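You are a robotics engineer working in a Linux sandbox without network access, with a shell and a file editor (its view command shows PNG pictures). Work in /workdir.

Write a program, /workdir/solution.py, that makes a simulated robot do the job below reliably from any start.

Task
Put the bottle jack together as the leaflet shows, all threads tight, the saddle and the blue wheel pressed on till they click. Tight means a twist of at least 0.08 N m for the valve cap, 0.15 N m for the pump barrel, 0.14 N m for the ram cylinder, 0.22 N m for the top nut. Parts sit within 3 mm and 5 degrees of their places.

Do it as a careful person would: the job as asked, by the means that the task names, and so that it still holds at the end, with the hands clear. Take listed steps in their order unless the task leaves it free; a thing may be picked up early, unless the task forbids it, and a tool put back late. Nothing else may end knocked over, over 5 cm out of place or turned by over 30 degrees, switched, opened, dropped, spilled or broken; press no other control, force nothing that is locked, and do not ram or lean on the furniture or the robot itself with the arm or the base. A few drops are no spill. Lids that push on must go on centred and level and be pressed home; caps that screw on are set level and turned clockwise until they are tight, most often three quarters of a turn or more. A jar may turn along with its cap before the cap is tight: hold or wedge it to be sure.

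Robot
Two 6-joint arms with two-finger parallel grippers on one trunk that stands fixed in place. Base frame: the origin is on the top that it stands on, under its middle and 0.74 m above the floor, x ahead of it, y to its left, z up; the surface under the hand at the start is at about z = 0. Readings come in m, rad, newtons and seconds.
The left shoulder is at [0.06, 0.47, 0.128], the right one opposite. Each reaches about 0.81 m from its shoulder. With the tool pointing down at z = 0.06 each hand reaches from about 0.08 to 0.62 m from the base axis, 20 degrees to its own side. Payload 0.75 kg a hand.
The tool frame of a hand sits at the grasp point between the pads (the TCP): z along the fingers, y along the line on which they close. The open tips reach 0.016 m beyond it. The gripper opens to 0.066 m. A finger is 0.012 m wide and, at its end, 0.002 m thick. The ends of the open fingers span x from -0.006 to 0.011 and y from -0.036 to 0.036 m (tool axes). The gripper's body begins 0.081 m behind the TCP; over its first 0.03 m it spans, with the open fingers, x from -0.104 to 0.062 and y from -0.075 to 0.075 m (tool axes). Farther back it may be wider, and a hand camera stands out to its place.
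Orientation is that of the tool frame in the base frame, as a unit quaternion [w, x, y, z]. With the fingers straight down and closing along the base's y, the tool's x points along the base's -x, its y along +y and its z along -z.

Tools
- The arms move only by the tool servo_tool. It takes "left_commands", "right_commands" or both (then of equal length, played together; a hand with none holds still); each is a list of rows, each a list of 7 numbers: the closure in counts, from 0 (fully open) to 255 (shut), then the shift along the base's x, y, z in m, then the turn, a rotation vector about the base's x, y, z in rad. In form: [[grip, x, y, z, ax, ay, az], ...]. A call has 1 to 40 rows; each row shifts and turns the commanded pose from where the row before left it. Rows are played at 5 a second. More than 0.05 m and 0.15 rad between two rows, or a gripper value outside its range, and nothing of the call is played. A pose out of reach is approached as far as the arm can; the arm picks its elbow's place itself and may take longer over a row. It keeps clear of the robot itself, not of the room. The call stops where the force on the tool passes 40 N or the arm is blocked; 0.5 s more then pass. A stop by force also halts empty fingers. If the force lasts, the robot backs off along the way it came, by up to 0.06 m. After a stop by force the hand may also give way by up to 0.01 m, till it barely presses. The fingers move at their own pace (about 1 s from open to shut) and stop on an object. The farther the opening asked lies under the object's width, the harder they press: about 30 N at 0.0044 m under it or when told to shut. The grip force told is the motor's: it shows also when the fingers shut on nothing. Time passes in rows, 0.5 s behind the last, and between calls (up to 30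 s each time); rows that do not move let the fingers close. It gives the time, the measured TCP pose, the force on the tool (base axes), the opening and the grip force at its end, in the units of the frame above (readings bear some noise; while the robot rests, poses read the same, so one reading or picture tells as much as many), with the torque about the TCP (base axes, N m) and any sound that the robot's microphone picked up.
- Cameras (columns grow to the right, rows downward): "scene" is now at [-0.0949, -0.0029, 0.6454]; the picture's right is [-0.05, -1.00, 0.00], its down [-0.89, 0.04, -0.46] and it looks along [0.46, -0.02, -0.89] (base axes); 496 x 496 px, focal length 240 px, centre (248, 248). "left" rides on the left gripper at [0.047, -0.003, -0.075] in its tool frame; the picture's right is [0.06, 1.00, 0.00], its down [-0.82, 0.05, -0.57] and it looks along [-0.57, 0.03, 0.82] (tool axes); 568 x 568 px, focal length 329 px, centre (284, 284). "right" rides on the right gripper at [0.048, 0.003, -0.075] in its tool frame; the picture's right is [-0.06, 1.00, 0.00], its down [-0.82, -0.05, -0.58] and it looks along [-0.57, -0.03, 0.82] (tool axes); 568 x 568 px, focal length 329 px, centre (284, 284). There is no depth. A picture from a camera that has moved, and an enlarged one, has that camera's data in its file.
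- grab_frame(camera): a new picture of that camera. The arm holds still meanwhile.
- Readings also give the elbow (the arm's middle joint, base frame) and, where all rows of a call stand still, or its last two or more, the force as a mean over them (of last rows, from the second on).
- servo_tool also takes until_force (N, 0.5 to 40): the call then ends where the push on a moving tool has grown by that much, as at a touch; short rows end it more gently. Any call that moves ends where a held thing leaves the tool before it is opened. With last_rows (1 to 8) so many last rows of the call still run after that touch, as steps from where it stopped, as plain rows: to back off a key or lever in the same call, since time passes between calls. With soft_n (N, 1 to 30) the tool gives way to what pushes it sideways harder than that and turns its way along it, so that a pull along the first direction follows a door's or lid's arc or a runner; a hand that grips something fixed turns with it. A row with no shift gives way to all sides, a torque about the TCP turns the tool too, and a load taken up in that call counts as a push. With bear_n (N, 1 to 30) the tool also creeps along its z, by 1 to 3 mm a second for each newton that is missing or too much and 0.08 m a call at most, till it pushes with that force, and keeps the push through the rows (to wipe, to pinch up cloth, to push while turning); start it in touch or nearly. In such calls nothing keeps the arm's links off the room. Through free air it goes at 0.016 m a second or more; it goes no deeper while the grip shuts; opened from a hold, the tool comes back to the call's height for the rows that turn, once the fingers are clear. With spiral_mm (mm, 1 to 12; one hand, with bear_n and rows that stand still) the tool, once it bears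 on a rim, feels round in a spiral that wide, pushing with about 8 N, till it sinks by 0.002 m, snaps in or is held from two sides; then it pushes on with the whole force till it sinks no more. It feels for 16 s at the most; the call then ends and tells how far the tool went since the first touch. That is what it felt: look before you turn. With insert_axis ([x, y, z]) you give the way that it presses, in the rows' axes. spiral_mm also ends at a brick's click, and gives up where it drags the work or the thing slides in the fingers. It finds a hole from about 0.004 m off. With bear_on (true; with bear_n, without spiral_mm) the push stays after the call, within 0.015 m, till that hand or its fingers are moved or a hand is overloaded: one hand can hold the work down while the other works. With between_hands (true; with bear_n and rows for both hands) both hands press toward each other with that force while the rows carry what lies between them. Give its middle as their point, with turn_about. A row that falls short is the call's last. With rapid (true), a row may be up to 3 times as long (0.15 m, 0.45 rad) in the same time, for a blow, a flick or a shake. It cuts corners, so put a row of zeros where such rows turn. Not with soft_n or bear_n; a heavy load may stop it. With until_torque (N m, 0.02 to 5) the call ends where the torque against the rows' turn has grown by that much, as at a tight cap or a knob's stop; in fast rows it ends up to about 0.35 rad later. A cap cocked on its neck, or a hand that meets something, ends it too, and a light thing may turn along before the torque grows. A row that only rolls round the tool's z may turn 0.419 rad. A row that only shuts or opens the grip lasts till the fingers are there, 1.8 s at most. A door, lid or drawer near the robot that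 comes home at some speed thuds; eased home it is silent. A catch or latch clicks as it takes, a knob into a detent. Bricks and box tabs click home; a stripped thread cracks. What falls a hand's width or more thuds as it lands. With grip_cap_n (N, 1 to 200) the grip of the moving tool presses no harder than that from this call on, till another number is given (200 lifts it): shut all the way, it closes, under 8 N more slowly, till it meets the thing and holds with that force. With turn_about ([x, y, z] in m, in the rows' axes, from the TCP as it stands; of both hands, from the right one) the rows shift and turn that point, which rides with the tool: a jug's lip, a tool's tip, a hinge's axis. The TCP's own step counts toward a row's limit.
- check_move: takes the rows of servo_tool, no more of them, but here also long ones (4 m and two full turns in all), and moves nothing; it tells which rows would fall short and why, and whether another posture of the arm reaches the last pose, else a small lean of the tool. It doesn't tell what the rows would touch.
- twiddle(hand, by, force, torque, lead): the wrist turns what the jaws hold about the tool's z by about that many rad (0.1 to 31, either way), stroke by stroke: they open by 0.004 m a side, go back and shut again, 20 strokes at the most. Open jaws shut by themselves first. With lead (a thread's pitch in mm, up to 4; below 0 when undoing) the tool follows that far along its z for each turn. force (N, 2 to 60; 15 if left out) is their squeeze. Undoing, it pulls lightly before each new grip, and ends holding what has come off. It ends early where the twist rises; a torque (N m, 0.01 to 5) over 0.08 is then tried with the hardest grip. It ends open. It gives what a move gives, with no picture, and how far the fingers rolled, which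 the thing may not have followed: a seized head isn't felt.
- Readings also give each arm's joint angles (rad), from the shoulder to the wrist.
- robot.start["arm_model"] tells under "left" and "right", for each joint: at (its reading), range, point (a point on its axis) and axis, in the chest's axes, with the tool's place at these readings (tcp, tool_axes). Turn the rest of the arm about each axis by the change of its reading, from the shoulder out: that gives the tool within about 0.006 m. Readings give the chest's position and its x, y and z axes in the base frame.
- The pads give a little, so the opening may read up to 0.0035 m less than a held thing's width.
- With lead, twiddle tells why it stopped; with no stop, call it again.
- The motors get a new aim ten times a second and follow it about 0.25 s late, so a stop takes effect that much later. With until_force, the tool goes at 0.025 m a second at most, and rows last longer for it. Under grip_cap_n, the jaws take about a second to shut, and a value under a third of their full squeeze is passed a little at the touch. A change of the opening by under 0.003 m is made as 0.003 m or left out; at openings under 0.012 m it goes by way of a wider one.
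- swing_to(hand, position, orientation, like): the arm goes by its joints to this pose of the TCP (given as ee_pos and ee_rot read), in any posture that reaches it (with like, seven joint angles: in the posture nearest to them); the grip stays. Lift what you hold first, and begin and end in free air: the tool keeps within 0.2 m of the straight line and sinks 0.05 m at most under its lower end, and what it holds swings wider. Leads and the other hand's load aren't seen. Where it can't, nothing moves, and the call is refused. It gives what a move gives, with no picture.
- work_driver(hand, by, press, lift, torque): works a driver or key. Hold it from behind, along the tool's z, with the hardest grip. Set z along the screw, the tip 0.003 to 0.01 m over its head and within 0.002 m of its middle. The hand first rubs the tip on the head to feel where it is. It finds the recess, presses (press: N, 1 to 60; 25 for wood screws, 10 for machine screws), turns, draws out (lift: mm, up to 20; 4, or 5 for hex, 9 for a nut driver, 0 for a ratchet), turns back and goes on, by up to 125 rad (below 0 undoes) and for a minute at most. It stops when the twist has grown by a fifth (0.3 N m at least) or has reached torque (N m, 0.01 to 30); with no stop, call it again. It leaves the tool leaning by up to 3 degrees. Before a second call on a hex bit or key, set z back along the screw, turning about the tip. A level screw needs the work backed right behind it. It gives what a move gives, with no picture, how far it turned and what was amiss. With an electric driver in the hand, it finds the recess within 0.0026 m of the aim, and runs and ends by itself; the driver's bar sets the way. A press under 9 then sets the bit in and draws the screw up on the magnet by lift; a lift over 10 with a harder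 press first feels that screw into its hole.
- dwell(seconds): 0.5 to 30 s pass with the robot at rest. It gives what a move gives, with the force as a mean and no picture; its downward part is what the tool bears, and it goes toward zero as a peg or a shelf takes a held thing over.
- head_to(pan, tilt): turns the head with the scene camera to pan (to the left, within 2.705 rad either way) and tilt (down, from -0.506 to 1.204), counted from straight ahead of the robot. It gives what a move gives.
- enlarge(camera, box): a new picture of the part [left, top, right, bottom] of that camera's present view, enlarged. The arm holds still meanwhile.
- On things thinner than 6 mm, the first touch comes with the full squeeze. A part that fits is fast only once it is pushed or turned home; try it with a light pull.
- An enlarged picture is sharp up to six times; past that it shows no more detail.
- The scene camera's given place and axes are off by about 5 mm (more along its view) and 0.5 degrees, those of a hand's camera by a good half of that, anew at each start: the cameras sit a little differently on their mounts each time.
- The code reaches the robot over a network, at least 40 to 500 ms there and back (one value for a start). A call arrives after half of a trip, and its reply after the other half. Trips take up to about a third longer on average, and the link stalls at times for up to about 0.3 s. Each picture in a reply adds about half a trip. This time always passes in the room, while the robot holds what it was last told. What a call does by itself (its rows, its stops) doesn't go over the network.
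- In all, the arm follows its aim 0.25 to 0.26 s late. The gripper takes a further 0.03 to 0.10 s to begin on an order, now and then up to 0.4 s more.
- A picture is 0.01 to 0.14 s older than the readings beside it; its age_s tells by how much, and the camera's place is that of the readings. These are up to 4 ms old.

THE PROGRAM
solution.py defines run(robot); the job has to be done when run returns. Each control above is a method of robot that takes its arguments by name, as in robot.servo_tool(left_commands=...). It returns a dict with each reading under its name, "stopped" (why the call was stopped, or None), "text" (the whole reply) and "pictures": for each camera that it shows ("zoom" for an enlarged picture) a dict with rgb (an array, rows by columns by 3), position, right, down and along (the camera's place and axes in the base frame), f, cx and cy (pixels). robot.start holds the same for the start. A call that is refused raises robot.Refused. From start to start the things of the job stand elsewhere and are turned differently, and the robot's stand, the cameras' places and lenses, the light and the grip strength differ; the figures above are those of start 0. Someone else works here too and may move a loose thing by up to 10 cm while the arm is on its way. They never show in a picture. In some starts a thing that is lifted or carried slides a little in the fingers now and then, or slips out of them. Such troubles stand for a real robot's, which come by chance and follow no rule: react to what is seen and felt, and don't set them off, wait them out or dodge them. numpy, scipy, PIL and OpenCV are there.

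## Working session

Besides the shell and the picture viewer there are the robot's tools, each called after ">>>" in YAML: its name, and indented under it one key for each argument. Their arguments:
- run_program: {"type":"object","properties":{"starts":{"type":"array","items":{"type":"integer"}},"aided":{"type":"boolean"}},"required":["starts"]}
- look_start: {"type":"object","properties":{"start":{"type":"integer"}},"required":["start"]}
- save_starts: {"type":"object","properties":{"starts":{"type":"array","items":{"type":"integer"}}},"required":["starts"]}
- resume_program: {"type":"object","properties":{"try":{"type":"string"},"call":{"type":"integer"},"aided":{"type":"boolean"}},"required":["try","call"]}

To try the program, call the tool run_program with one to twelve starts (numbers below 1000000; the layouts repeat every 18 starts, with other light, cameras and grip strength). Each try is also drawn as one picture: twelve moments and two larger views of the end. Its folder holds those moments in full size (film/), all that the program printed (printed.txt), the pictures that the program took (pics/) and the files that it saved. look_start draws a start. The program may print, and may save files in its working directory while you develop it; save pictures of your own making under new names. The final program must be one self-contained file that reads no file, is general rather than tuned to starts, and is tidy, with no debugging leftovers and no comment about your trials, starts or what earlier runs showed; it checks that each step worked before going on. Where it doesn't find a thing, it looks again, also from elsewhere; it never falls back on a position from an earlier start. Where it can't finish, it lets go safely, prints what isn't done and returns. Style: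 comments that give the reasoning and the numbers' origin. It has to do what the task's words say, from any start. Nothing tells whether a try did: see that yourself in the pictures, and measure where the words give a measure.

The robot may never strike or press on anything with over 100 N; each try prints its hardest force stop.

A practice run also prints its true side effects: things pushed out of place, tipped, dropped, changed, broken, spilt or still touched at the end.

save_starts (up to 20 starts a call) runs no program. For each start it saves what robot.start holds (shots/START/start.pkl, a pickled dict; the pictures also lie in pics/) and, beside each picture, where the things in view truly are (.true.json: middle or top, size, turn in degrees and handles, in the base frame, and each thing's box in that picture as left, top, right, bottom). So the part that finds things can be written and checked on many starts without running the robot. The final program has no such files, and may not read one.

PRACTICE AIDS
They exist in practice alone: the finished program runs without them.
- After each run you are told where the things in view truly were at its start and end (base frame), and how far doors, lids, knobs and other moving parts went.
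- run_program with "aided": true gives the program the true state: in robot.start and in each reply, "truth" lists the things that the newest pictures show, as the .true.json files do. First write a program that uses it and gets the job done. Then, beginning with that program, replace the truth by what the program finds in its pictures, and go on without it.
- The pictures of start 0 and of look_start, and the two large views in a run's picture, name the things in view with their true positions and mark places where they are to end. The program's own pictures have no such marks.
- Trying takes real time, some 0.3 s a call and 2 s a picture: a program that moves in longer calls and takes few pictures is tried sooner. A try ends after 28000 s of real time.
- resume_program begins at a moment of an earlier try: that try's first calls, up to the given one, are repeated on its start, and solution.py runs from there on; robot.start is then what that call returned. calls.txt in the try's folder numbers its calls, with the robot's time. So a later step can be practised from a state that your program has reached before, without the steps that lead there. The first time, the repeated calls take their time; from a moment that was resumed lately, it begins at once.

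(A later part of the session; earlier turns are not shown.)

```bash
cd /workdir/dev; cat m9*.py | sed -n 331,650p
```

```text
                break
            was = left
            arm.step_to(shifted(tool, out * max(back, left - np.clip(0.4 * (left - back), 0.003, 0.014))))
            left = self.miss(arm, tool, out)[0]
            stuck = stuck + 1 if left > was - 0.7 * MM else 0
            log("advance", state(arm, tool, out))

    def push_in(self, arm, seat, tool):
        """Push the load in lightly. Where it catches on a rim, feel round for the way in. Gives how far it is short of its seat."""
        out = self.base.T[:3, :3] @ seat.way

        def left():
            return self.miss(arm, tool, out)[0]

        # Under the spiral's 8 N a washer or a spring would swivel out of the fingers.
        frail = seat.kind in ("washer", "spring")
        if not frail:
            self.advance(arm, tool, out, seat.depth - 0.003)
        for radius in (0, 1.7, 2.5, 3.3, 4) if frail else (0, 3):
            if radius and frail:
                reply = self.circle(arm, radius * MM)
                log("circle", state(arm, tool, out, reply))
            elif radius:
                reply = self.bear(arm, -out, 8, spiral_mm=radius)
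                log("spiral", state(arm, tool, out, reply))
            was = np.inf
            for _ in range(12):
                if left() > was - 0.5 * MM:
                    break
                was = left()
                # A push strays sideways, so a long bore is followed in steps once the part is in it.
                if seat.short + 0.02 < was < seat.depth - 0.008:
                    self.advance(arm, tool, out, seat.short + 0.01)
                reply = self.bear(arm, -out, 2 if frail else 4, 1 + np.clip(left() - seat.short, 0, 0.016) / 0.016)
                log("bear", state(arm, tool, out, reply))
            # Fingers that have taken a valve low meet the port first; let go, it drops the rest.
            if left() < seat.short + (7 if seat.kind == "valve" else 2.5) * MM:
                return left()
        raise Trouble("the %s does not go in" % seat.kind)

    def push_lever_home(self, arm, seat, tool):
        """Slide the lever along the fork's floor up to its back wall, which brings the holes in line."""
        out = self.base.T[:3, 0]
        home = shifted(tool, -out * np.linalg.norm(seat.entry - seat.T) + Z * self.miss(arm, tool, Z)[0])
        self.ease(arm)
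        self.advance(arm, home, out, 0)
        for _ in range(2):
            reply = self.bear(arm, -out, 3)
            log("home", state(arm, home, out, reply))

    def withdraw(self, arm, seat):
        """Get a hand clear of whatever it was at, with its load if it has one."""
        if arm.load:
            out = self.base.T[:3, :3] @ seat.way
            off = (arm.T @ arm.load[1] - self.base.T @ seat.entry)[:3, 3]
            start, far = arm.T, seat.clear + 0.02 - off @ out
            if np.linalg.norm(np.cross(off, out)) > 0.015 or far < 0:
                out, far = Z, max(0, 0.05 - carry(arm.T @ arm.load[1], skin_of(arm.load[0].kind))[:, 2].min())
            self.ease(arm)
            for by in np.arange(0.005, far + 0.01, 0.012):
                arm.step_to(shifted(start, out * by))
        elif self.room(arm).clearance(arm.q, arm.width) < 0.012 or arm.T[2, 3] < 0.15:
            self.let_go(arm)

    def insert(self, seat):
        """Fetch the part and put it on its seat. Gives the arm, which still holds it, and its tool's pose."""
        for last in (False, False, True):
            arm, tool = self.fetch(seat)
            tool, thing = self.bring(arm, seat, tool), arm.load[0]
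            self.clicks = arm.clicks
            if seat.kind == "seal":
                arm.step_to(shifted(tool, Z * seat.short))
                return arm, tool
            short = self.push_in(arm, seat, tool)
            # The cylinder's ends look alike, but only one has a thread. The other sinks to the floor of the ring.
            if seat.kind != "cylinder" or short > 0.4 * seat.short or not thing.either_way or last:
                return arm, tool
            self.withdraw(arm, seat)
            self.set_down(arm)
            thing.T, thing.either_way = thing.T @ overturned(EITHER_WAY["cylinder"]), False

    def free_roll(self, arm, tool, width):
        """How far the open hand can roll back and forth from that pose, within its range and without touching."""
        room, q, roll = self.room(arm), arm.joints(tool), np.eye(6)[5]

        def free(angle):
            return leeway(q + roll * angle) > 0 and room.clearance(q + roll * angle, width, enough=0.005, tips=False) > 2 * MM

        return [max([0, *itertools.takewhile(free, sign * np.arange(0.04, HALF, 0.04))], key=abs) for sign in (-1, 1)]

    def screw(self, arm, seat, tool):
        """Turn the part till it is tight, in strokes as long as there is room for."""
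        kind, (torque, pitch) = seat.kind, SCREWED[seat.kind]
        size, (station, *_) = HOLDS[kind]
        width = min(OPEN, (size + (18 if kind == "nut" else 12)) * MM)
        thread = FULL * seat.short / (pitch * MM)

        def rolled(T, angle, down=0.0):
            return T @ pose(PAD + Z * down, Z * angle) @ pose(-PAD)

        # Each stroke starts with the pads squarely on the part's axis.
        square = self.base.T @ seat.T @ hold_on(station, 0, 0, 0)
        square = rolled(square, yaw_of(inv(square) @ tool))
        low, high = self.free_roll(arm, square, width)
        low, high = min(low, -stroke(kind) / 2), max(high, stroke(kind) / 2)
        low = max(low, min(-HALF / 2, high - HALF) - 0.6 * (kind == "nut"))
        flats = FULL / 6 if kind == "nut" else 0.01   # the fingers must come back onto the nut's flats
        log("strokes", low, high)
        self.ease(arm)
        arm.load, turned, stops, firm = None, 0, 0, 0
        for _ in range(int(2.5 * thread / min(high - low, HALF)) + 8):
            back = low + (turned - low) % flats
            start = rolled(square, back, min(0, turned / thread - 1) * seat.short)
            arm.grip(width)
            arm.follow([np.r_[arm.q[:5], arm.joints(start)[5]]], speed=0.08, rapid=True)
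            arm.settle_at(start, 1.2 * MM, PAD, tries=4)
            arm.grip(0)
            if abs(arm.width - size * MM) > (8 if kind == "nut" else 3.5) * MM:
                raise Trouble("the fingers did not close on the %s" % kind)
            # A stop takes a quarter of a second, so the end of the thread is neared slowly.
            by, brisk = min(high - back, HALF), 0.9 * thread - turned
            by, speed = (min(by, brisk), 0.035) if brisk > 0.3 and not stops else (by, 0.01)
            before, roll, twist = arm.T, arm.q[5], arm.twist
            reply = arm.follow([arm.joints(rolled(before, angle, angle / thread * seat.short + MM))
                                for angle in np.linspace(0, by, 12)[1:]], speed, until_torque=1.5 * torque)
            gain = arm.q[5] - roll
            turned += gain
            if gain > 0.3:
                square = shifted(square, self.off_axis(before, arm.T, square))
            log("stroke", turned, "twist", twist, arm.twist, "off", step_between(start, before)[:3] * 1e3, (carry(arm.T, PAD) - carry(before, PAD)) * 1e3, "sq", (carry(square, PAD) - carry(self.base.T, seat.T[:3, 3]))[:2] * 1e3, arm.force, arm.width * 1e3, (reply["stopped"] or "")[:20], reply["text"].count("heard"))
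            # One stop might be a rub. The thread is at its end when a fresh grip gets
            # no farther; thrice, if it should be longer than it has been so far.
            stops = stops + 1 if reply["stopped"] else 0
            firm = firm + 1 if stops and gain < 0.12 else 0
            if stops >= 2 and firm >= (1 if turned > 0.75 * thread else 3):
                return arm.grip(width)
            if turned > 2 * thread:
                break
        raise Trouble("the %s does not get tight" % kind)

    @staticmethod
    def off_axis(before, after, square):
        """By how much to shift the hand for its next stroke. The last one went round the part's true axis, which
        moves if the base does. Along the pads, the axis may lie anywhere on their middle 2.5 mm."""
        R, a, b = (after @ inv(before))[:2, :2], carry(before, PAD)[:2], carry(after, PAD)[:2]
        along, across = before[:2, :2].T @ (np.linalg.solve(np.eye(2) - R, b - R @ a) - carry(square, PAD)[:2])
        return np.r_[before[:2, :2] @ np.clip([0.7 * (along - np.clip(along, -1.5 * MM, MM)), 0.5 * across], -2 * MM, 2 * MM), 0]

    def reach_over(self, seat, station, width, leans=(0,)):
        """Bring an empty hand over a part that is on its seat. Gives the arm, and its tool's pose for that place on the part."""
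        site = seat_site(rooms_of(self, self.bodies()), Seat(seat.kind, seat.T[:3, 3] / MM, 20), self.base)
        site.width = width
        cost, tool, arm = min(((*site.best(arm, (station, lean * DEG, 0)), arm) for arm in self.arms.values() for lean in leans),
                              key=lambda offer: offer[0] + 0.3 * np.linalg.norm(offer[2].T[:3, 3] - site.T[:3, 3]))
        if cost == np.inf:
            raise Trouble("no hand can get at the %s" % seat.kind)
        log("reach over", seat.kind, cost, arm.side, (inv(self.base.T) @ tool)[:2, 0])
        hold = inv(self.base.T) @ tool
        self.park(self.other(arm))
        self.travel(arm, arm.joints(drawn_back(tool, 0.045)))
        arm.grip(opening(width))
        return arm, self.check_base(arm, arm.look()) @ hold

    def press_seal(self, seat):
        """The seal lies on its spigot. Close the fingers round it to centre it, and press it down
        with both tips on its wall. They end its thickness over its seat if it is home."""
        for _ in range(3):
            arm, tool = self.reach_over(seat, 10, 0.056)
            tool = shifted(tool, (carry(self.base.T, seat.T[:3, 3]) - carry(tool, TIPS)))
            arm.settle_at(shifted(tool, Z * 0.002), 0.8 * MM)
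            arm.grip(0.053)
            arm.grip(0.062)
            arm.step_to(shifted(tool, Z * 0.022))
            arm.grip(2 * WALL * MM - MM)
            arm.settle_at(shifted(tool, Z * 0.019), 0.6 * MM)
            height = self.press(arm, tool, 24)
            log("pressed", height * 1e3)
            self.let_go(arm)
            out = self.look_at(seat, arm, 0.3)
            if out is None or height < 6.5 * MM and out < 4 * MM:
                break
        return out

    def click(self, arm, seat):
        """Press the part on till it clicks, which takes up to 25 N: in the fingers, and where they slide on it, with their tips."""
        for force in (12, 19) if arm and arm.load else ():
            if arm.clicks == self.clicks:
                reply = self.bear(arm, -Z, force, 2.4)
                log("press", force, state2(arm, arm.T, Z, reply))
        if arm and arm.clicks > self.clicks:
            return arm
        if arm:
            self.let_go(arm)
        top = 2 * middle(SHAPE[seat.kind])[2]
        arm, tool = self.reach_over(seat, top / MM + 7, 0.006, (0, 15, -15, 30, -30))
        tool = shifted(tool, carry(self.base.T @ seat.T, Z * top) - carry(tool, TIPS))
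        arm.grip(0.006)
        arm.settle_at(shifted(tool, Z * (seat.short + 0.004)))
        clicks = arm.clicks
        self.press(arm, tool, 28, lambda: arm.clicks > clicks)
        return arm

    def stands_out(self, arm, seat, pic):
        """How well a picture shows the part at its seat, and by how much it is short of it. A seal may hang on
        its spigot, level or askew; with so many more poses to choose from, that has to fit clearly better."""
        base = inv(pic.T) @ self.check_base(arm, pic)
        others, home, trials = [(self.base.solids, base)] + arm.in_view(), base @ seat.T, []
        hanging = [pose(Z * 0.01), *(pose(Z * 0.006, turn(Z * side) @ X * 12 * DEG) for side in np.arange(0, FULL, FULL / 6))]
        for rank, start in enumerate([np.eye(4)] + hanging * (seat.kind == "seal")):
            T = prior = home @ start
            for reach in (8, 4):
                T, share, _ = fit(pic, SHAPE[seat.kind], T, [0.6 * MM, 0.6 * MM, 2.5 * MM, DEG, DEG, 20 * DEG], others, reach, prior)
            trials.append((share - 0.18 * bool(rank), share, step_between(home, T)[2]))
        log("seated", seat.kind, np.array(trials[0][1:]) * [1, 1e3], np.array(max(trials)[1:]) * [1, 1e3], pic=pic, Tc=T, base=base, kind=seat.kind, n=len(self.to_fit), mount=arm.mount, width=arm.width)
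        return max(trials)[1:]

    def look_at(self, seat, arm, enough):
        """By how much the part is short of its seat, or None if no view shows that share of its outline there.
        The hand that has just left it looks first; where that leaves doubt, the nearer hand looks from two sides."""
        place, views = carry(self.base.T @ seat.T, middle(SHAPE[seat.kind])), []
        for along in [None] * bool(arm) + [unit(self.base.T[:3, :3] @ [0, side, -1.5]) for side in (1, -1)]:
            if along is not None:
                arm = self.nearer_arm(place)
            pic = arm.look() if along is None else self.go_and_look(arm, place, 0.16, along)
            with contextlib.suppress(Trouble):
                views += [self.stands_out(arm, seat, pic)] if pic else []
            if views and max(views)[0] > 0.45:
                break
        if not views:
            raise Trouble("the base is not where it was")
        return max(views)[1] if max(views)[0] > enough else None

    def fit_part(self, seat):
        arm = None
        if not self.placed:
            arm, tool = self.insert(seat)
            self.placed = True
        if seat.kind in SCREWED:
            if arm is None:
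                arm, tool = self.reach_over(seat, HOLDS[seat.kind][1][0], HOLDS[seat.kind][0] * MM)
            self.screw(arm, seat, tool)
        elif seat.kind in CLICKED:
            arm = self.click(arm, seat)
        elif seat.kind == "tank" and arm:
            self.bear(arm, -Z, 12, 2)   # firmly onto its seal
        elif seat.kind == "lever" and arm:
            self.push_lever_home(arm, seat, tool)
        if arm:
            self.let_go(arm)
        # What has just been felt to go in needs less of a proof than what is found there after a trouble.
        out = self.press_seal(seat) if seat.kind == "seal" else self.look_at(seat, arm, 0.3)
        if out is None:
            self.placed = False
            raise Trouble("the %s is not on its seat" % seat.kind)
        self.base.fitted = self.base.fitted + seat.solids
        self.to_fit.pop(0)
        self.placed = False

    def recover(self, seat, regrip):
        """After a trouble: get clear, and find out where everything is."""
        for arm in self.arms.values():
            if not self.parked(arm):
                self.last_seen = arm.T[:3, 3]
                self.placed &= not arm.load
                self.withdraw(arm, seat)
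        self.refresh()
        for arm in self.arms.values():
            if heavy(arm) or arm.load and regrip:
                self.set_down(arm)
        self.measure_base()
        if self.placed or seat.kind in self.missing():
            self.placed = self.look_at(seat, None, 0.3 if self.placed else 0.45) is not None
        self.search(any_rest=True)

    def work(self):
        """Go through the steps. A step that goes wrong is tried again from what is then seen."""
        failures, settled = 0, False
        while self.to_fit:
            seat = self.to_fit[0]
            try:
                if failures:
                    self.recover(seat, regrip=failures % 2 == 0)
                if not settled and not any(arm.load for arm in self.arms.values()):
                    self.place_base()
                    settled = True
                    save(self, "placed")  # DEV
                self.fit_part(seat)
                failures = 0
                save(self, str(len(STEPS) - len(self.to_fit) - 1))  # DEV
            except Trouble as trouble:
                print("Trouble with the %s: %s." % (seat.kind, trouble))
                log("TROUBLE", trouble)
                failures, settled = failures + 1, False
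                save(self, "trouble%d" % Spy.calls)  # DEV
                if failures > 5 or max(arm.clock for arm in self.arms.values()) > PATIENCE:
                    raise

    def leave(self):
        """End with empty hands that are clear of everything."""
        for arm in self.arms.values():
            with contextlib.suppress(Trouble):
                if self.to_fit and not self.parked(arm):
                    self.withdraw(arm, self.to_fit[0])
                if arm.load:
                    self.set_down(arm)
                self.park(arm)


def run(robot):
    robot = Spy(robot)  # DEV
    job = Job(robot)
    try:
        job = begin(job)  # DEV
        job.survey() if job.base.T is None else None  # DEV
        job.work()
        print("The jack is put together.")
    except (Trouble, robot.Refused) as trouble:
        print("Stopped, as %s. Not fitted: %s." % (trouble, ", ".join(seat.kind for seat in job.to_fit)))
    if job.base.T is not None:
        job.leave()
```

```bash
cd /workdir/dev; cat m8*.py
```

```text
# ---------------------------------------------------------------- where to take hold

PAD = np.array([2, 0, 10]) * MM   # the middle of the pads' flat ends, in the tool's axes

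# For each kind: its width between the fingers and the places along its axis at which it may be taken,
# in mm, the best first. They leave the fingertips clear of what the part goes into.
HOLDS = {
    "valve": (10.6, [22.5, 13]), "cap": (28.1, [15]), "washer": (26.5, [1.5]), "barrel": (25, [32, 22]),
    "seal": (3, [4]), "cylinder": (30.7, [100, 62]), "ram": (22, [126, 80]), "tank": (49, [72, 50]),
    "nut": (46.2, [14]), "wheel": (24, [11.5]), "saddle": (31, [10.5]), "spring": (22, [14.5, 10]),
    "plunger": (25, [40]), "lever": (15.8, [52]), "pin": (20, [46]), "handle": (22, [95]), "base": (2 * FORK, [40]),
}
RINGS = ("washer", "seal")
FLUSH = 7   # the place at which a ring is taken from the bare table: the fingertips are level with its underside
# The twist that the task asks for in N m, and the thread's pitch in mm.
SCREWED = {"cap": (0.08, 1.5), "barrel": (0.15, 1.5), "cylinder": (0.14, 2), "nut": (0.22, 2)}
# Weight in N and height of its middle in mm, of the parts heavy enough to swivel between the fingers.
HEAVY = {"cylinder": (3.3, 57), "ram": (4.1, 70), "tank": (3.2, 45), "nut": (2.3, 12), "lever": (2.0, 50), "handle": (1.6, 85)}
WALL = 24.6   # a seal squashes in a grip across it, so it is taken by its wall, this many mm from its middle
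CLICKED = ("wheel", "saddle")
# Lines of sight over the part of a hand's picture that the fingers leave free.
SIGHTS = unit([(x, y, 1) for x in np.linspace(-0.75, 0.75, 9) for y in np.linspace(-0.75, -0.05, 5)])


def opening(width):
    """How far the fingers open to leave a part. Inside a seal there is little room."""
    return min(OPEN, width + (0.004 if width < 0.006 else 0.01))


def stroke(kind):
    """By how much the hand turns to and fro when it screws; beside the barrel the post is in the way."""
    return 0.56 if kind == "barrel" else np.pi / 3


class Seat:
    """A part's place in the base's axes. It comes from the side that way points to, and starts to
    go in depth before it; from clear before it on, the hand is free to go any way. A light push
    leaves it short of its place by the length of a thread or a catch, or, for a thin ring, by what
    the fingertips stand out."""

    def __init__(self, kind, at, depth, clear=0, short=0, axis=Z, way=None, stand_off=0):
        self.kind, self.T = kind, pose(np.array(at) * MM, swing(Z, axis))
        self.entry = shifted(self.T, axis * stand_off * MM)
        self.depth, self.clear, self.short = depth * MM, max(depth, clear) * MM, short * MM
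        self.way = axis if way is None else way
        self.solids = [solid.placed(self.T) for solid in SHAPE[kind]]


# The leaflet's steps 2 to 17.
STEPS = [
    *(Seat("valve", (*port, PLATE), 13.7) for port in PORTS),
    *(Seat("cap", (*port, 23.5), 8.2, 18, short=4.5) for port in PORTS),
    Seat("washer", (*STUD, PLATE), 12.8, short=5),
    Seat("barrel", (*STUD, 20.3), 10.5, short=4.5),
    Seat("seal", (*RING, PLATE), 15, short=15),
    Seat("cylinder", (*RING, PLATE), 11.2, short=6),
    Seat("ram", (*RING, PLATE), 115),
    Seat("tank", (*RING, 23), 30, 141),
    Seat("seal", (*RING, 109), 34.5, 55.5, short=34.5),
    Seat("nut", (*RING, 114.5), 18.5, 50, short=8),
    Seat("wheel", (*WHEEL_STUD, 22.3), 10.4, short=3),
    Seat("saddle", (*RING, 154.5), 9.5, short=3),
    Seat("spring", (*STUD, 56), 5),
    Seat("plunger", (*STUD, 40.5), 20.5, 36),
    Seat("lever", (14, 0, PIVOT[2]), 17.5, axis=X, way=Z, stand_off=6),
    Seat("pin", (PIVOT[0], 19.5, PIVOT[2]), 34, axis=-Y),
    Seat("handle", (83, 0, PIVOT[2]), 38, axis=X),
]


def drawn_back(tool, by):
    return nudged(tool, [0, 0, -by, 0, 0, 0])


def hold_on(station, lean, aside, roll):
    """The tool's pose in a part's axes. With no lean it comes from the part's far end."""
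    return pose((0, 0, station * MM), turn(Z * roll) @ DOWN @ turn(Y * lean)) @ pose(Y * aside * MM - PAD)


def rolls(kind, seated):
    """The turns about its axis at which a part can be held. Only square to the post can the hand work the barrel."""
    return np.arange(0, FULL, HALF if kind == "lever" or kind == "barrel" and seated else FULL / 6 if kind == "nut" else 15 * DEG)


def ways_to_hold(kind, T):
    """The holds on a part that lies at T, each with what it costs to take a lesser place on the part."""
    stations = [FLUSH] if kind in RINGS and T[2, 3] < 0.01 else HOLDS[kind][1]
    return [((station, lean * DEG, aside), 0.2 * rank) for lean in sorted(range(-165, 181, 15), key=abs)
            for rank, station in enumerate(stations) for aside in ((WALL, -WALL) if kind == "seal" else (0,))]


class Site:
    """A pose at which a part lies, or is to be set, and how well each arm can hold it there."""

    def __init__(self, rooms, kind, T, seat=None, base=None):
        self.rooms, self.kind, self.T, self.seat, self.base = rooms, kind, T, seat, base
        self.width = HOLDS[kind][0] * MM
        self.known = {}

    def stations(self, tool):
        """The poses that the tool passes, from the hold on outward."""
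        if self.seat is not None:
            out = self.base.T[:3, :3] @ self.seat.way
            last = 0 if self.kind in SCREWED or self.kind in CLICKED else self.seat.short
            way = [shifted(tool, out * d) for d in (last, self.seat.depth, self.seat.clear + 0.02)]
            return way + [drawn_back(way[0], 0.045)]
        return [tool, drawn_back(tool, 0.03), drawn_back(tool, 0.07), shifted(tool, Z * 0.04)]

    def strain(self, arm, tool):
        """How awkward that pose of the tool is for the arm, and its joint angles on the way out."""
        tilt = np.arccos(np.clip(-tool[2, 2], -1, 1))
        if abs(tool[2, 1]) > 0.1 or tilt > 70 * DEG or (self.seat and self.kind in SCREWED and tilt > 5 * DEG):
            return np.inf, None
        way = np.array([arm.joints(T) for T in self.stations(tool)])
        if self.seat and self.kind in SCREWED:
            way = np.vstack([way, way[0] + np.outer([-0.5, 0.5], np.eye(6)[5]) * stroke(self.kind)])
        spare = min(map(leeway, way))
        # A load makes the arm hang, so that its aim is straighter than the elbow is.
        weight, bend = HEAVY.get(self.kind, (0, 0))[0], way[:, 2].min() - CRANK
        if spare < 0 or bend < 0.4 + 0.05 * weight or np.abs(way - way[0]).max() > 1.5:
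            return np.inf, None
        stretch = (1 + 3 * weight) * max(0, 0.95 - bend) ** 2
        # The weights that the elbow, the wrist and the tool bring to bear on the shoulder, which stalls at some 12 N m.
        elbow, wrist, _ = links(arm.shoulder, way[0])
        levers = (np.array([elbow, wrist, tool[:3, 3]]) - arm.shoulder[:3, 3]) @ turn(Z * way[0][0]) @ X
        stretch += 2 * max(0, levers @ [9.3, 8.8, 3.9 + weight] - 10.5) ** 2
        return tilt ** 2 + stretch + 0.03 * abs(way[0][5]) + 3 * max(0, 0.15 - spare), way

    def squeeze(self, arm, way):
        """How little room the hand has on that way. The fingertips may come closer to things than the rest."""
        room, least = self.rooms[arm], 0.012
        width = opening(self.width) if self.seat else min(OPEN, self.width + 0.008)
        for q in way:
            least = room.clearance(q, width, enough=least, tips=False)
            if least < 1.5 * MM:
                return np.inf
        tips = min(room.clearance(way[0], w, enough=0.008) for w in (width, self.width))
        if tips < (-1.5 * MM if self.seat else 0):
            return np.inf
        return 0.5 * (1 - least / 0.012) ** 2 + 0.25 * (1 - tips / 0.008) ** 2

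    def blindness(self, arm, tool):
        """How badly the hand's camera sees the base when the part is about to go in."""
        if self.seat is None:
            return 0
        camera = self.stations(tool)[1] @ arm.mount
        far = cast([(self.base.solids, inv(camera) @ self.base.T)], SIGHTS)[0]
        near = np.mean(far < 0.07)
        return 2 * near + max(0, 0.5 - 1.5 * (np.mean(far < np.inf) - near))

    def best(self, arm, hold):
        """The least cost of a hold over the rolls about the part's axis, and the tool's pose for it."""
        if (arm, hold) not in self.known:
            best = np.inf, None
            weight, height = HEAVY.get(self.kind, (0, 0))
            # The pads bear a twist of some 0.06 N m.
            if weight * abs(hold[0] - height) * MM * np.hypot(*self.T[:2, 2]) < 0.06:
                tools = [self.T @ hold_on(*hold, roll) for roll in rolls(self.kind, self.seat)]
                for (cost, way), tool in sorted(((self.strain(arm, T), T) for T in tools), key=lambda offer: offer[0][0]):
                    if cost >= best[0] - 0.01:
                        break
                    cost += self.blindness(arm, tool)
                    if cost < best[0]:
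                        best = min(best, (cost + self.squeeze(arm, way), tool), key=lambda offer: offer[0])
            self.known[arm, hold] = best
        return self.known[arm, hold]

    def workable(self, bound=np.inf):
        return any(self.best(arm, hold)[0] + extra < bound for hold, extra in ways_to_hold(self.kind, self.T) for arm in self.rooms)


class Move:
    """The easiest way to take a part from one site to another, if there is one under the bound."""

    def __init__(self, start, goal, bound=np.inf):
        self.start, self.goal, self.cost = start, goal, np.inf
        for (hold, cost), arm in itertools.product(ways_to_hold(start.kind, start.T), start.rooms):
            for site in sorted((start, goal), key=lambda site: not site.known):
                if cost < min(bound, self.cost):
                    cost += site.best(arm, hold)[0]
            if cost < min(bound, self.cost):
                self.cost, self.arm, self.hold = cost, arm, hold
                self.take, self.leave = start.best(arm, hold)[1], goal.best(arm, hold)[1]


def cheapest(moves):
    return min(moves, key=lambda move: move.cost)


def rooms_of(bench, bodies):
    return {arm: Room(arm, bodies) for arm in bench.arms.values()}


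def sites_of(rooms, thing):
    """A loose thing's site; two, if it lies and either end may go first."""
    flips = [overturned(EITHER_WAY[thing.kind])] if thing.either_way and abs(thing.T[2, 2]) < 0.5 else []
    return [Site(rooms, thing.kind, thing.T @ flip) for flip in [np.eye(4), *flips]]


def seat_site(rooms, seat, base):
    return Site(rooms, seat.kind, base.T @ seat.entry, seat, base)


def stages(rooms, kind, near, lift=0.0):
    """Sites on the table at which a part can be set down: at eight spots with room around them, near to given points."""
    room = next(iter(rooms.values()))
    grid = [np.array([x, y, 0]) for x in np.arange(0.1, 0.55, 0.025) for y in np.arange(-0.4, 0.41, 0.025)]
    gaps = [room.gap(p + np.outer([0.02, 0.08], Z), enough=0.1, table=False) for p in grid]
    merits = [gap - 0.1 * min(np.linalg.norm(p - n) for n in near) - 0.1 * abs(p[1]) for p, gap in zip(grid, gaps)]
    spots = []
    for k in np.argsort(merits)[::-1]:
        if gaps[k] > 0.035 and len(spots) < 8 and all(np.linalg.norm(grid[k] - p) > 0.07 for p in spots):
            spots.append(grid[k])
    rests = [rest for rest, _ in RESTS[kind] if rest[2, 2] > -0.5 and carry(rest, skin_of(kind))[:, 2].min() < 5 * MM]
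    poses = [pose(spot + Z * lift, Z * yaw) @ rest for spot in spots for rest in rests
             for yaw in (np.arange(0, FULL, 45 * DEG) if abs(rest[2, 2]) < 0.5 else [0])]
    return [Site(rooms, kind, T) for T in poses if room.gap(carry(T, skin_of(kind)), table=False) > 0.02]


def first_move(bench, thing, seat):
    """The first move of the easiest route to the seat. A part that lies the wrong way, or out of
    reach of the arm that can fit it, is set down on the table on the way, once or twice."""
    rooms = rooms_of(bench, bench.bodies(without=[thing]))
    starts, goal = sites_of(rooms, thing), seat_site(rooms, seat, bench.base)
    best = cheapest(Move(start, goal) for start in starts)
    least, stop = best.cost, 1.5   # a stop on the way costs as much as a tool that leans by 70 degrees
    if least < stop + 0.5:
        return best
    reached, leading = [], []
    for stage in sorted(stages(rooms, thing.kind, [thing.centre, bench.base.centre]), key=lambda stage: -stage.T[2, 2]):
        if least < 3.5 * stop and stage.T[2, 2] < 0.5 < goal.T[2, 2]:
            break
        first = cheapest(Move(start, stage, least - stop) for start in starts)
        last = Move(stage, goal, least - stop)
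        reached, leading = reached + [first], leading + [last]
        detour = sum(np.linalg.norm((stage.T - end.T)[:2, 3]) for end in (starts[0], goal)) - np.linalg.norm((goal.T - thing.T)[:2, 3])
        if first.cost + stop + last.cost + detour < least:
            best, least = first, first.cost + stop + last.cost + detour
    for first, last in sorted(itertools.product(reached, leading), key=lambda pair: pair[0].cost + pair[1].cost):
        spare = least - (first.cost + last.cost + 2 * stop)
        if least > 3.5 * stop and spare > 0 and Move(first.goal, last.start, spare).cost < spare:
            return first
    if least == np.inf:
        raise Trouble("there is no way to bring the %s to its place" % thing.kind)
    return best


def blocker(bench, thing, seat):
    """The loose part, if any, that keeps the hands from a thing or from its seat."""
    for where in [thing.centre] + ([carry(bench.base.T, seat.T[:3, 3])] if seat else []):
        near = sorted((t for t in bench.loose if t is not thing), key=lambda t: np.linalg.norm((t.centre - where)[:2]))
        for count in range(min(len(near), 6) + 1):
            rooms = rooms_of(bench, bench.bodies(without=[thing, *near[:count]]))
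            sites = sites_of(rooms, thing) if np.array_equal(where, thing.centre) else [seat_site(rooms, seat, bench.base)]
            if any(site.workable() for site in sites):
                if count:
                    return near[count - 1]
                break
    return None


def move_aside(bench, thing, places):
    """The move that takes a thing out of the way, and a hand's width from the base at each of its places."""
    bodies = bench.bodies(without=[thing])
    spots = stages(rooms_of(bench, bodies + [([box(RED, -110, 110, -70, 70, 0, 60)], B) for B in places]
                            + [([rod(RED, 50, 0, 60)], upright(thing.T))]), thing.kind, [thing.centre])
    rooms = rooms_of(bench, bodies)
    starts, best = sites_of(rooms, thing), None
    for spot in spots:
        move = cheapest(Move(start, Site(rooms, thing.kind, spot.T), best.cost if best else np.inf) for start in starts)
        if move.cost < np.inf:
            best = move
    if best is None:
        raise Trouble("the %s is in the way and can't be moved" % thing.kind)
    return best


# ---------------------------------------------------------------- where the base is to stand

def handle_room(bench, B):
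    """How much room the handle has on its way into a base at B."""
    seat = STEPS[-1]
    axis = carry(B @ seat.T, np.outer(np.linspace(0.02, 0.165 + seat.clear + 0.024, 12), Z))
    return Room(bench.arms["left"], [thing.body for thing in bench.fixtures]).gap(axis, 0.012)


def suits(bench, B, bound):
    """Whether all steps that are left can be done on a base at B, none with a cost over the bound.
    Rings can't be handed over, as they are hard to take from the bare table."""
    if handle_room(bench, B) < 0.008:
        return False
    base = Thing("base", B)
    rings = [thing for thing in bench.loose if thing.kind in RINGS and thing.T[2, 3] > 0.01]
    for n, seat in reversed(list(enumerate(bench.to_fit))):
        base.fitted = bench.base.fitted + [solid for earlier in bench.to_fit[:n] for solid in earlier.solids]
        rooms = rooms_of(bench, [thing.body for thing in [base, *bench.fixtures]])
        site = seat_site(rooms, seat, base)
        if not site.workable(bound) or any(Move(Site(rooms, ring.kind, ring.T), site, bound).cost > bound
                                           for ring in rings if ring.kind == seat.kind):
            log("unsuited", seat.kind, B[:2, 3], yaw_of(B) / DEG)
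            return False
    return True


class Slide:
    """The easiest way to slide the base to a goal, held low on its post. It is too heavy to be lifted."""

    def __init__(self, bench, goal):
        self.goal, self.cost = goal, np.inf
        self.places = [between(bench.base.T, goal, share) for share in np.linspace(0, 1, 7)]
        fixed = [thing.body for thing in bench.fixtures]
        sites = [Site(rooms_of(bench, fixed + [(bench.base.solids, B)]), "base", B) for B in self.places]
        for arm, lean, roll in itertools.product(bench.arms.values(), range(-45, 46, 15), range(0, 360, 90)):
            hold = pose(X * 22 * MM) @ hold_on(HOLDS["base"][1][0], lean * DEG, 0, roll * DEG)
            strains, ways = zip(*(site.strain(arm, site.T @ hold) for site in sites))
            # Pulling takes the arm's strength as a load does, so it keeps its elbow bent.
            if max(strains) < np.inf and np.abs(np.diff([way[0] for way in ways], axis=0)).max() < 1:
                cost = max(strains) + 6 * max(0, 0.95 + CRANK - min(way[0][2] for way in ways)) ** 2
                if cost < self.cost:
                    cost += max(site.squeeze(arm, way) for site, way in zip(sites, ways))
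                if cost < self.cost:
                    self.cost, self.arm, self.hold, self.ways = cost, arm, hold, ways

    def in_the_way(self, bench):
        """The loose things that the base or the hand would meet."""
        def meets_hand(thing):
            room = Room(self.arm, [thing.body])
            return any(room.clearance(q, 0.05, enough=0.008) < 0.008 for q in [*self.ways[0], *self.ways[-1], *(w[0] for w in self.ways)])

        return [thing for thing in bench.loose if swept(self.places, carry(thing.T, skin_of(thing.kind))).any() or meets_hand(thing)]


def swept(places, points):
    """Which points come within 12 mm of the base's plate at one of its places."""
    return np.any([np.all(np.abs(carry(inv(B), points)[:, :2]) < [0.099, 0.059], axis=1) for B in places], axis=0)


def best_slide(bench):
    """The least slide after which the base suits all steps well, if there is one. The left arm has to reach the
    base's middle with a bent elbow, as the rings are on its side. A part that is in the way counts like 8 cm of sliding."""
    start, room = bench.base.T, Room(bench.arms["left"], [thing.body for thing in bench.fixtures])
    rack = next((thing.centre for thing in bench.loose if thing.kind in RINGS), start[:3, 3])
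    shoulder = bench.nearer_arm(rack).shoulder[:3, 3]
    skins = [carry(thing.T, skin_of(thing.kind)[::3]) for thing in bench.loose]
    rim, offers = np.array([(x, y, 10) for x, y in rounded(87, 47, 12)] + [(x, y, 10) for x in (-40, 0, 40) for y in (-47, 47)]) * MM, []
    for dx, dy, yaw in itertools.product(np.arange(-0.2, 0.21, 0.025), np.arange(-0.2, 0.21, 0.025), np.arange(-120, 121, 15) * DEG):
        B = shifted(start, [dx, dy, 0]) @ pose(rot=Z * yaw)
        if 0.28 < np.linalg.norm((carry(B, [RING[0] * MM, 0, 0]) - shoulder)[:2]) < 0.475 and handle_room(bench, B) > 0.03:
            places = [between(start, B, share) for share in np.linspace(0, 1, 5)]
            if room.gap(np.vstack([carry(place, rim) for place in places[1:]]), table=False) > 0.015:
                hits = np.add.reduceat(swept(places, np.vstack(skins)), np.cumsum([0] + [len(skin) for skin in skins[:-1]]))
                length = np.hypot(dx, dy) + 0.08 * abs(yaw)
                offers.append((length + 0.08 * np.count_nonzero(hits), length, B))
    best, least = None, np.inf
    for guess, length, B in sorted(offers, key=lambda offer: offer[0])[:80]:
        if guess < least - 0.01:
            slide = Slide(bench, B)
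            cost = length + 0.08 * len(slide.in_the_way(bench)) if slide.cost < np.inf else np.inf
            if cost < least - 0.01 and suits(bench, B, 1.35):
                best, least = slide, cost
    return best
```

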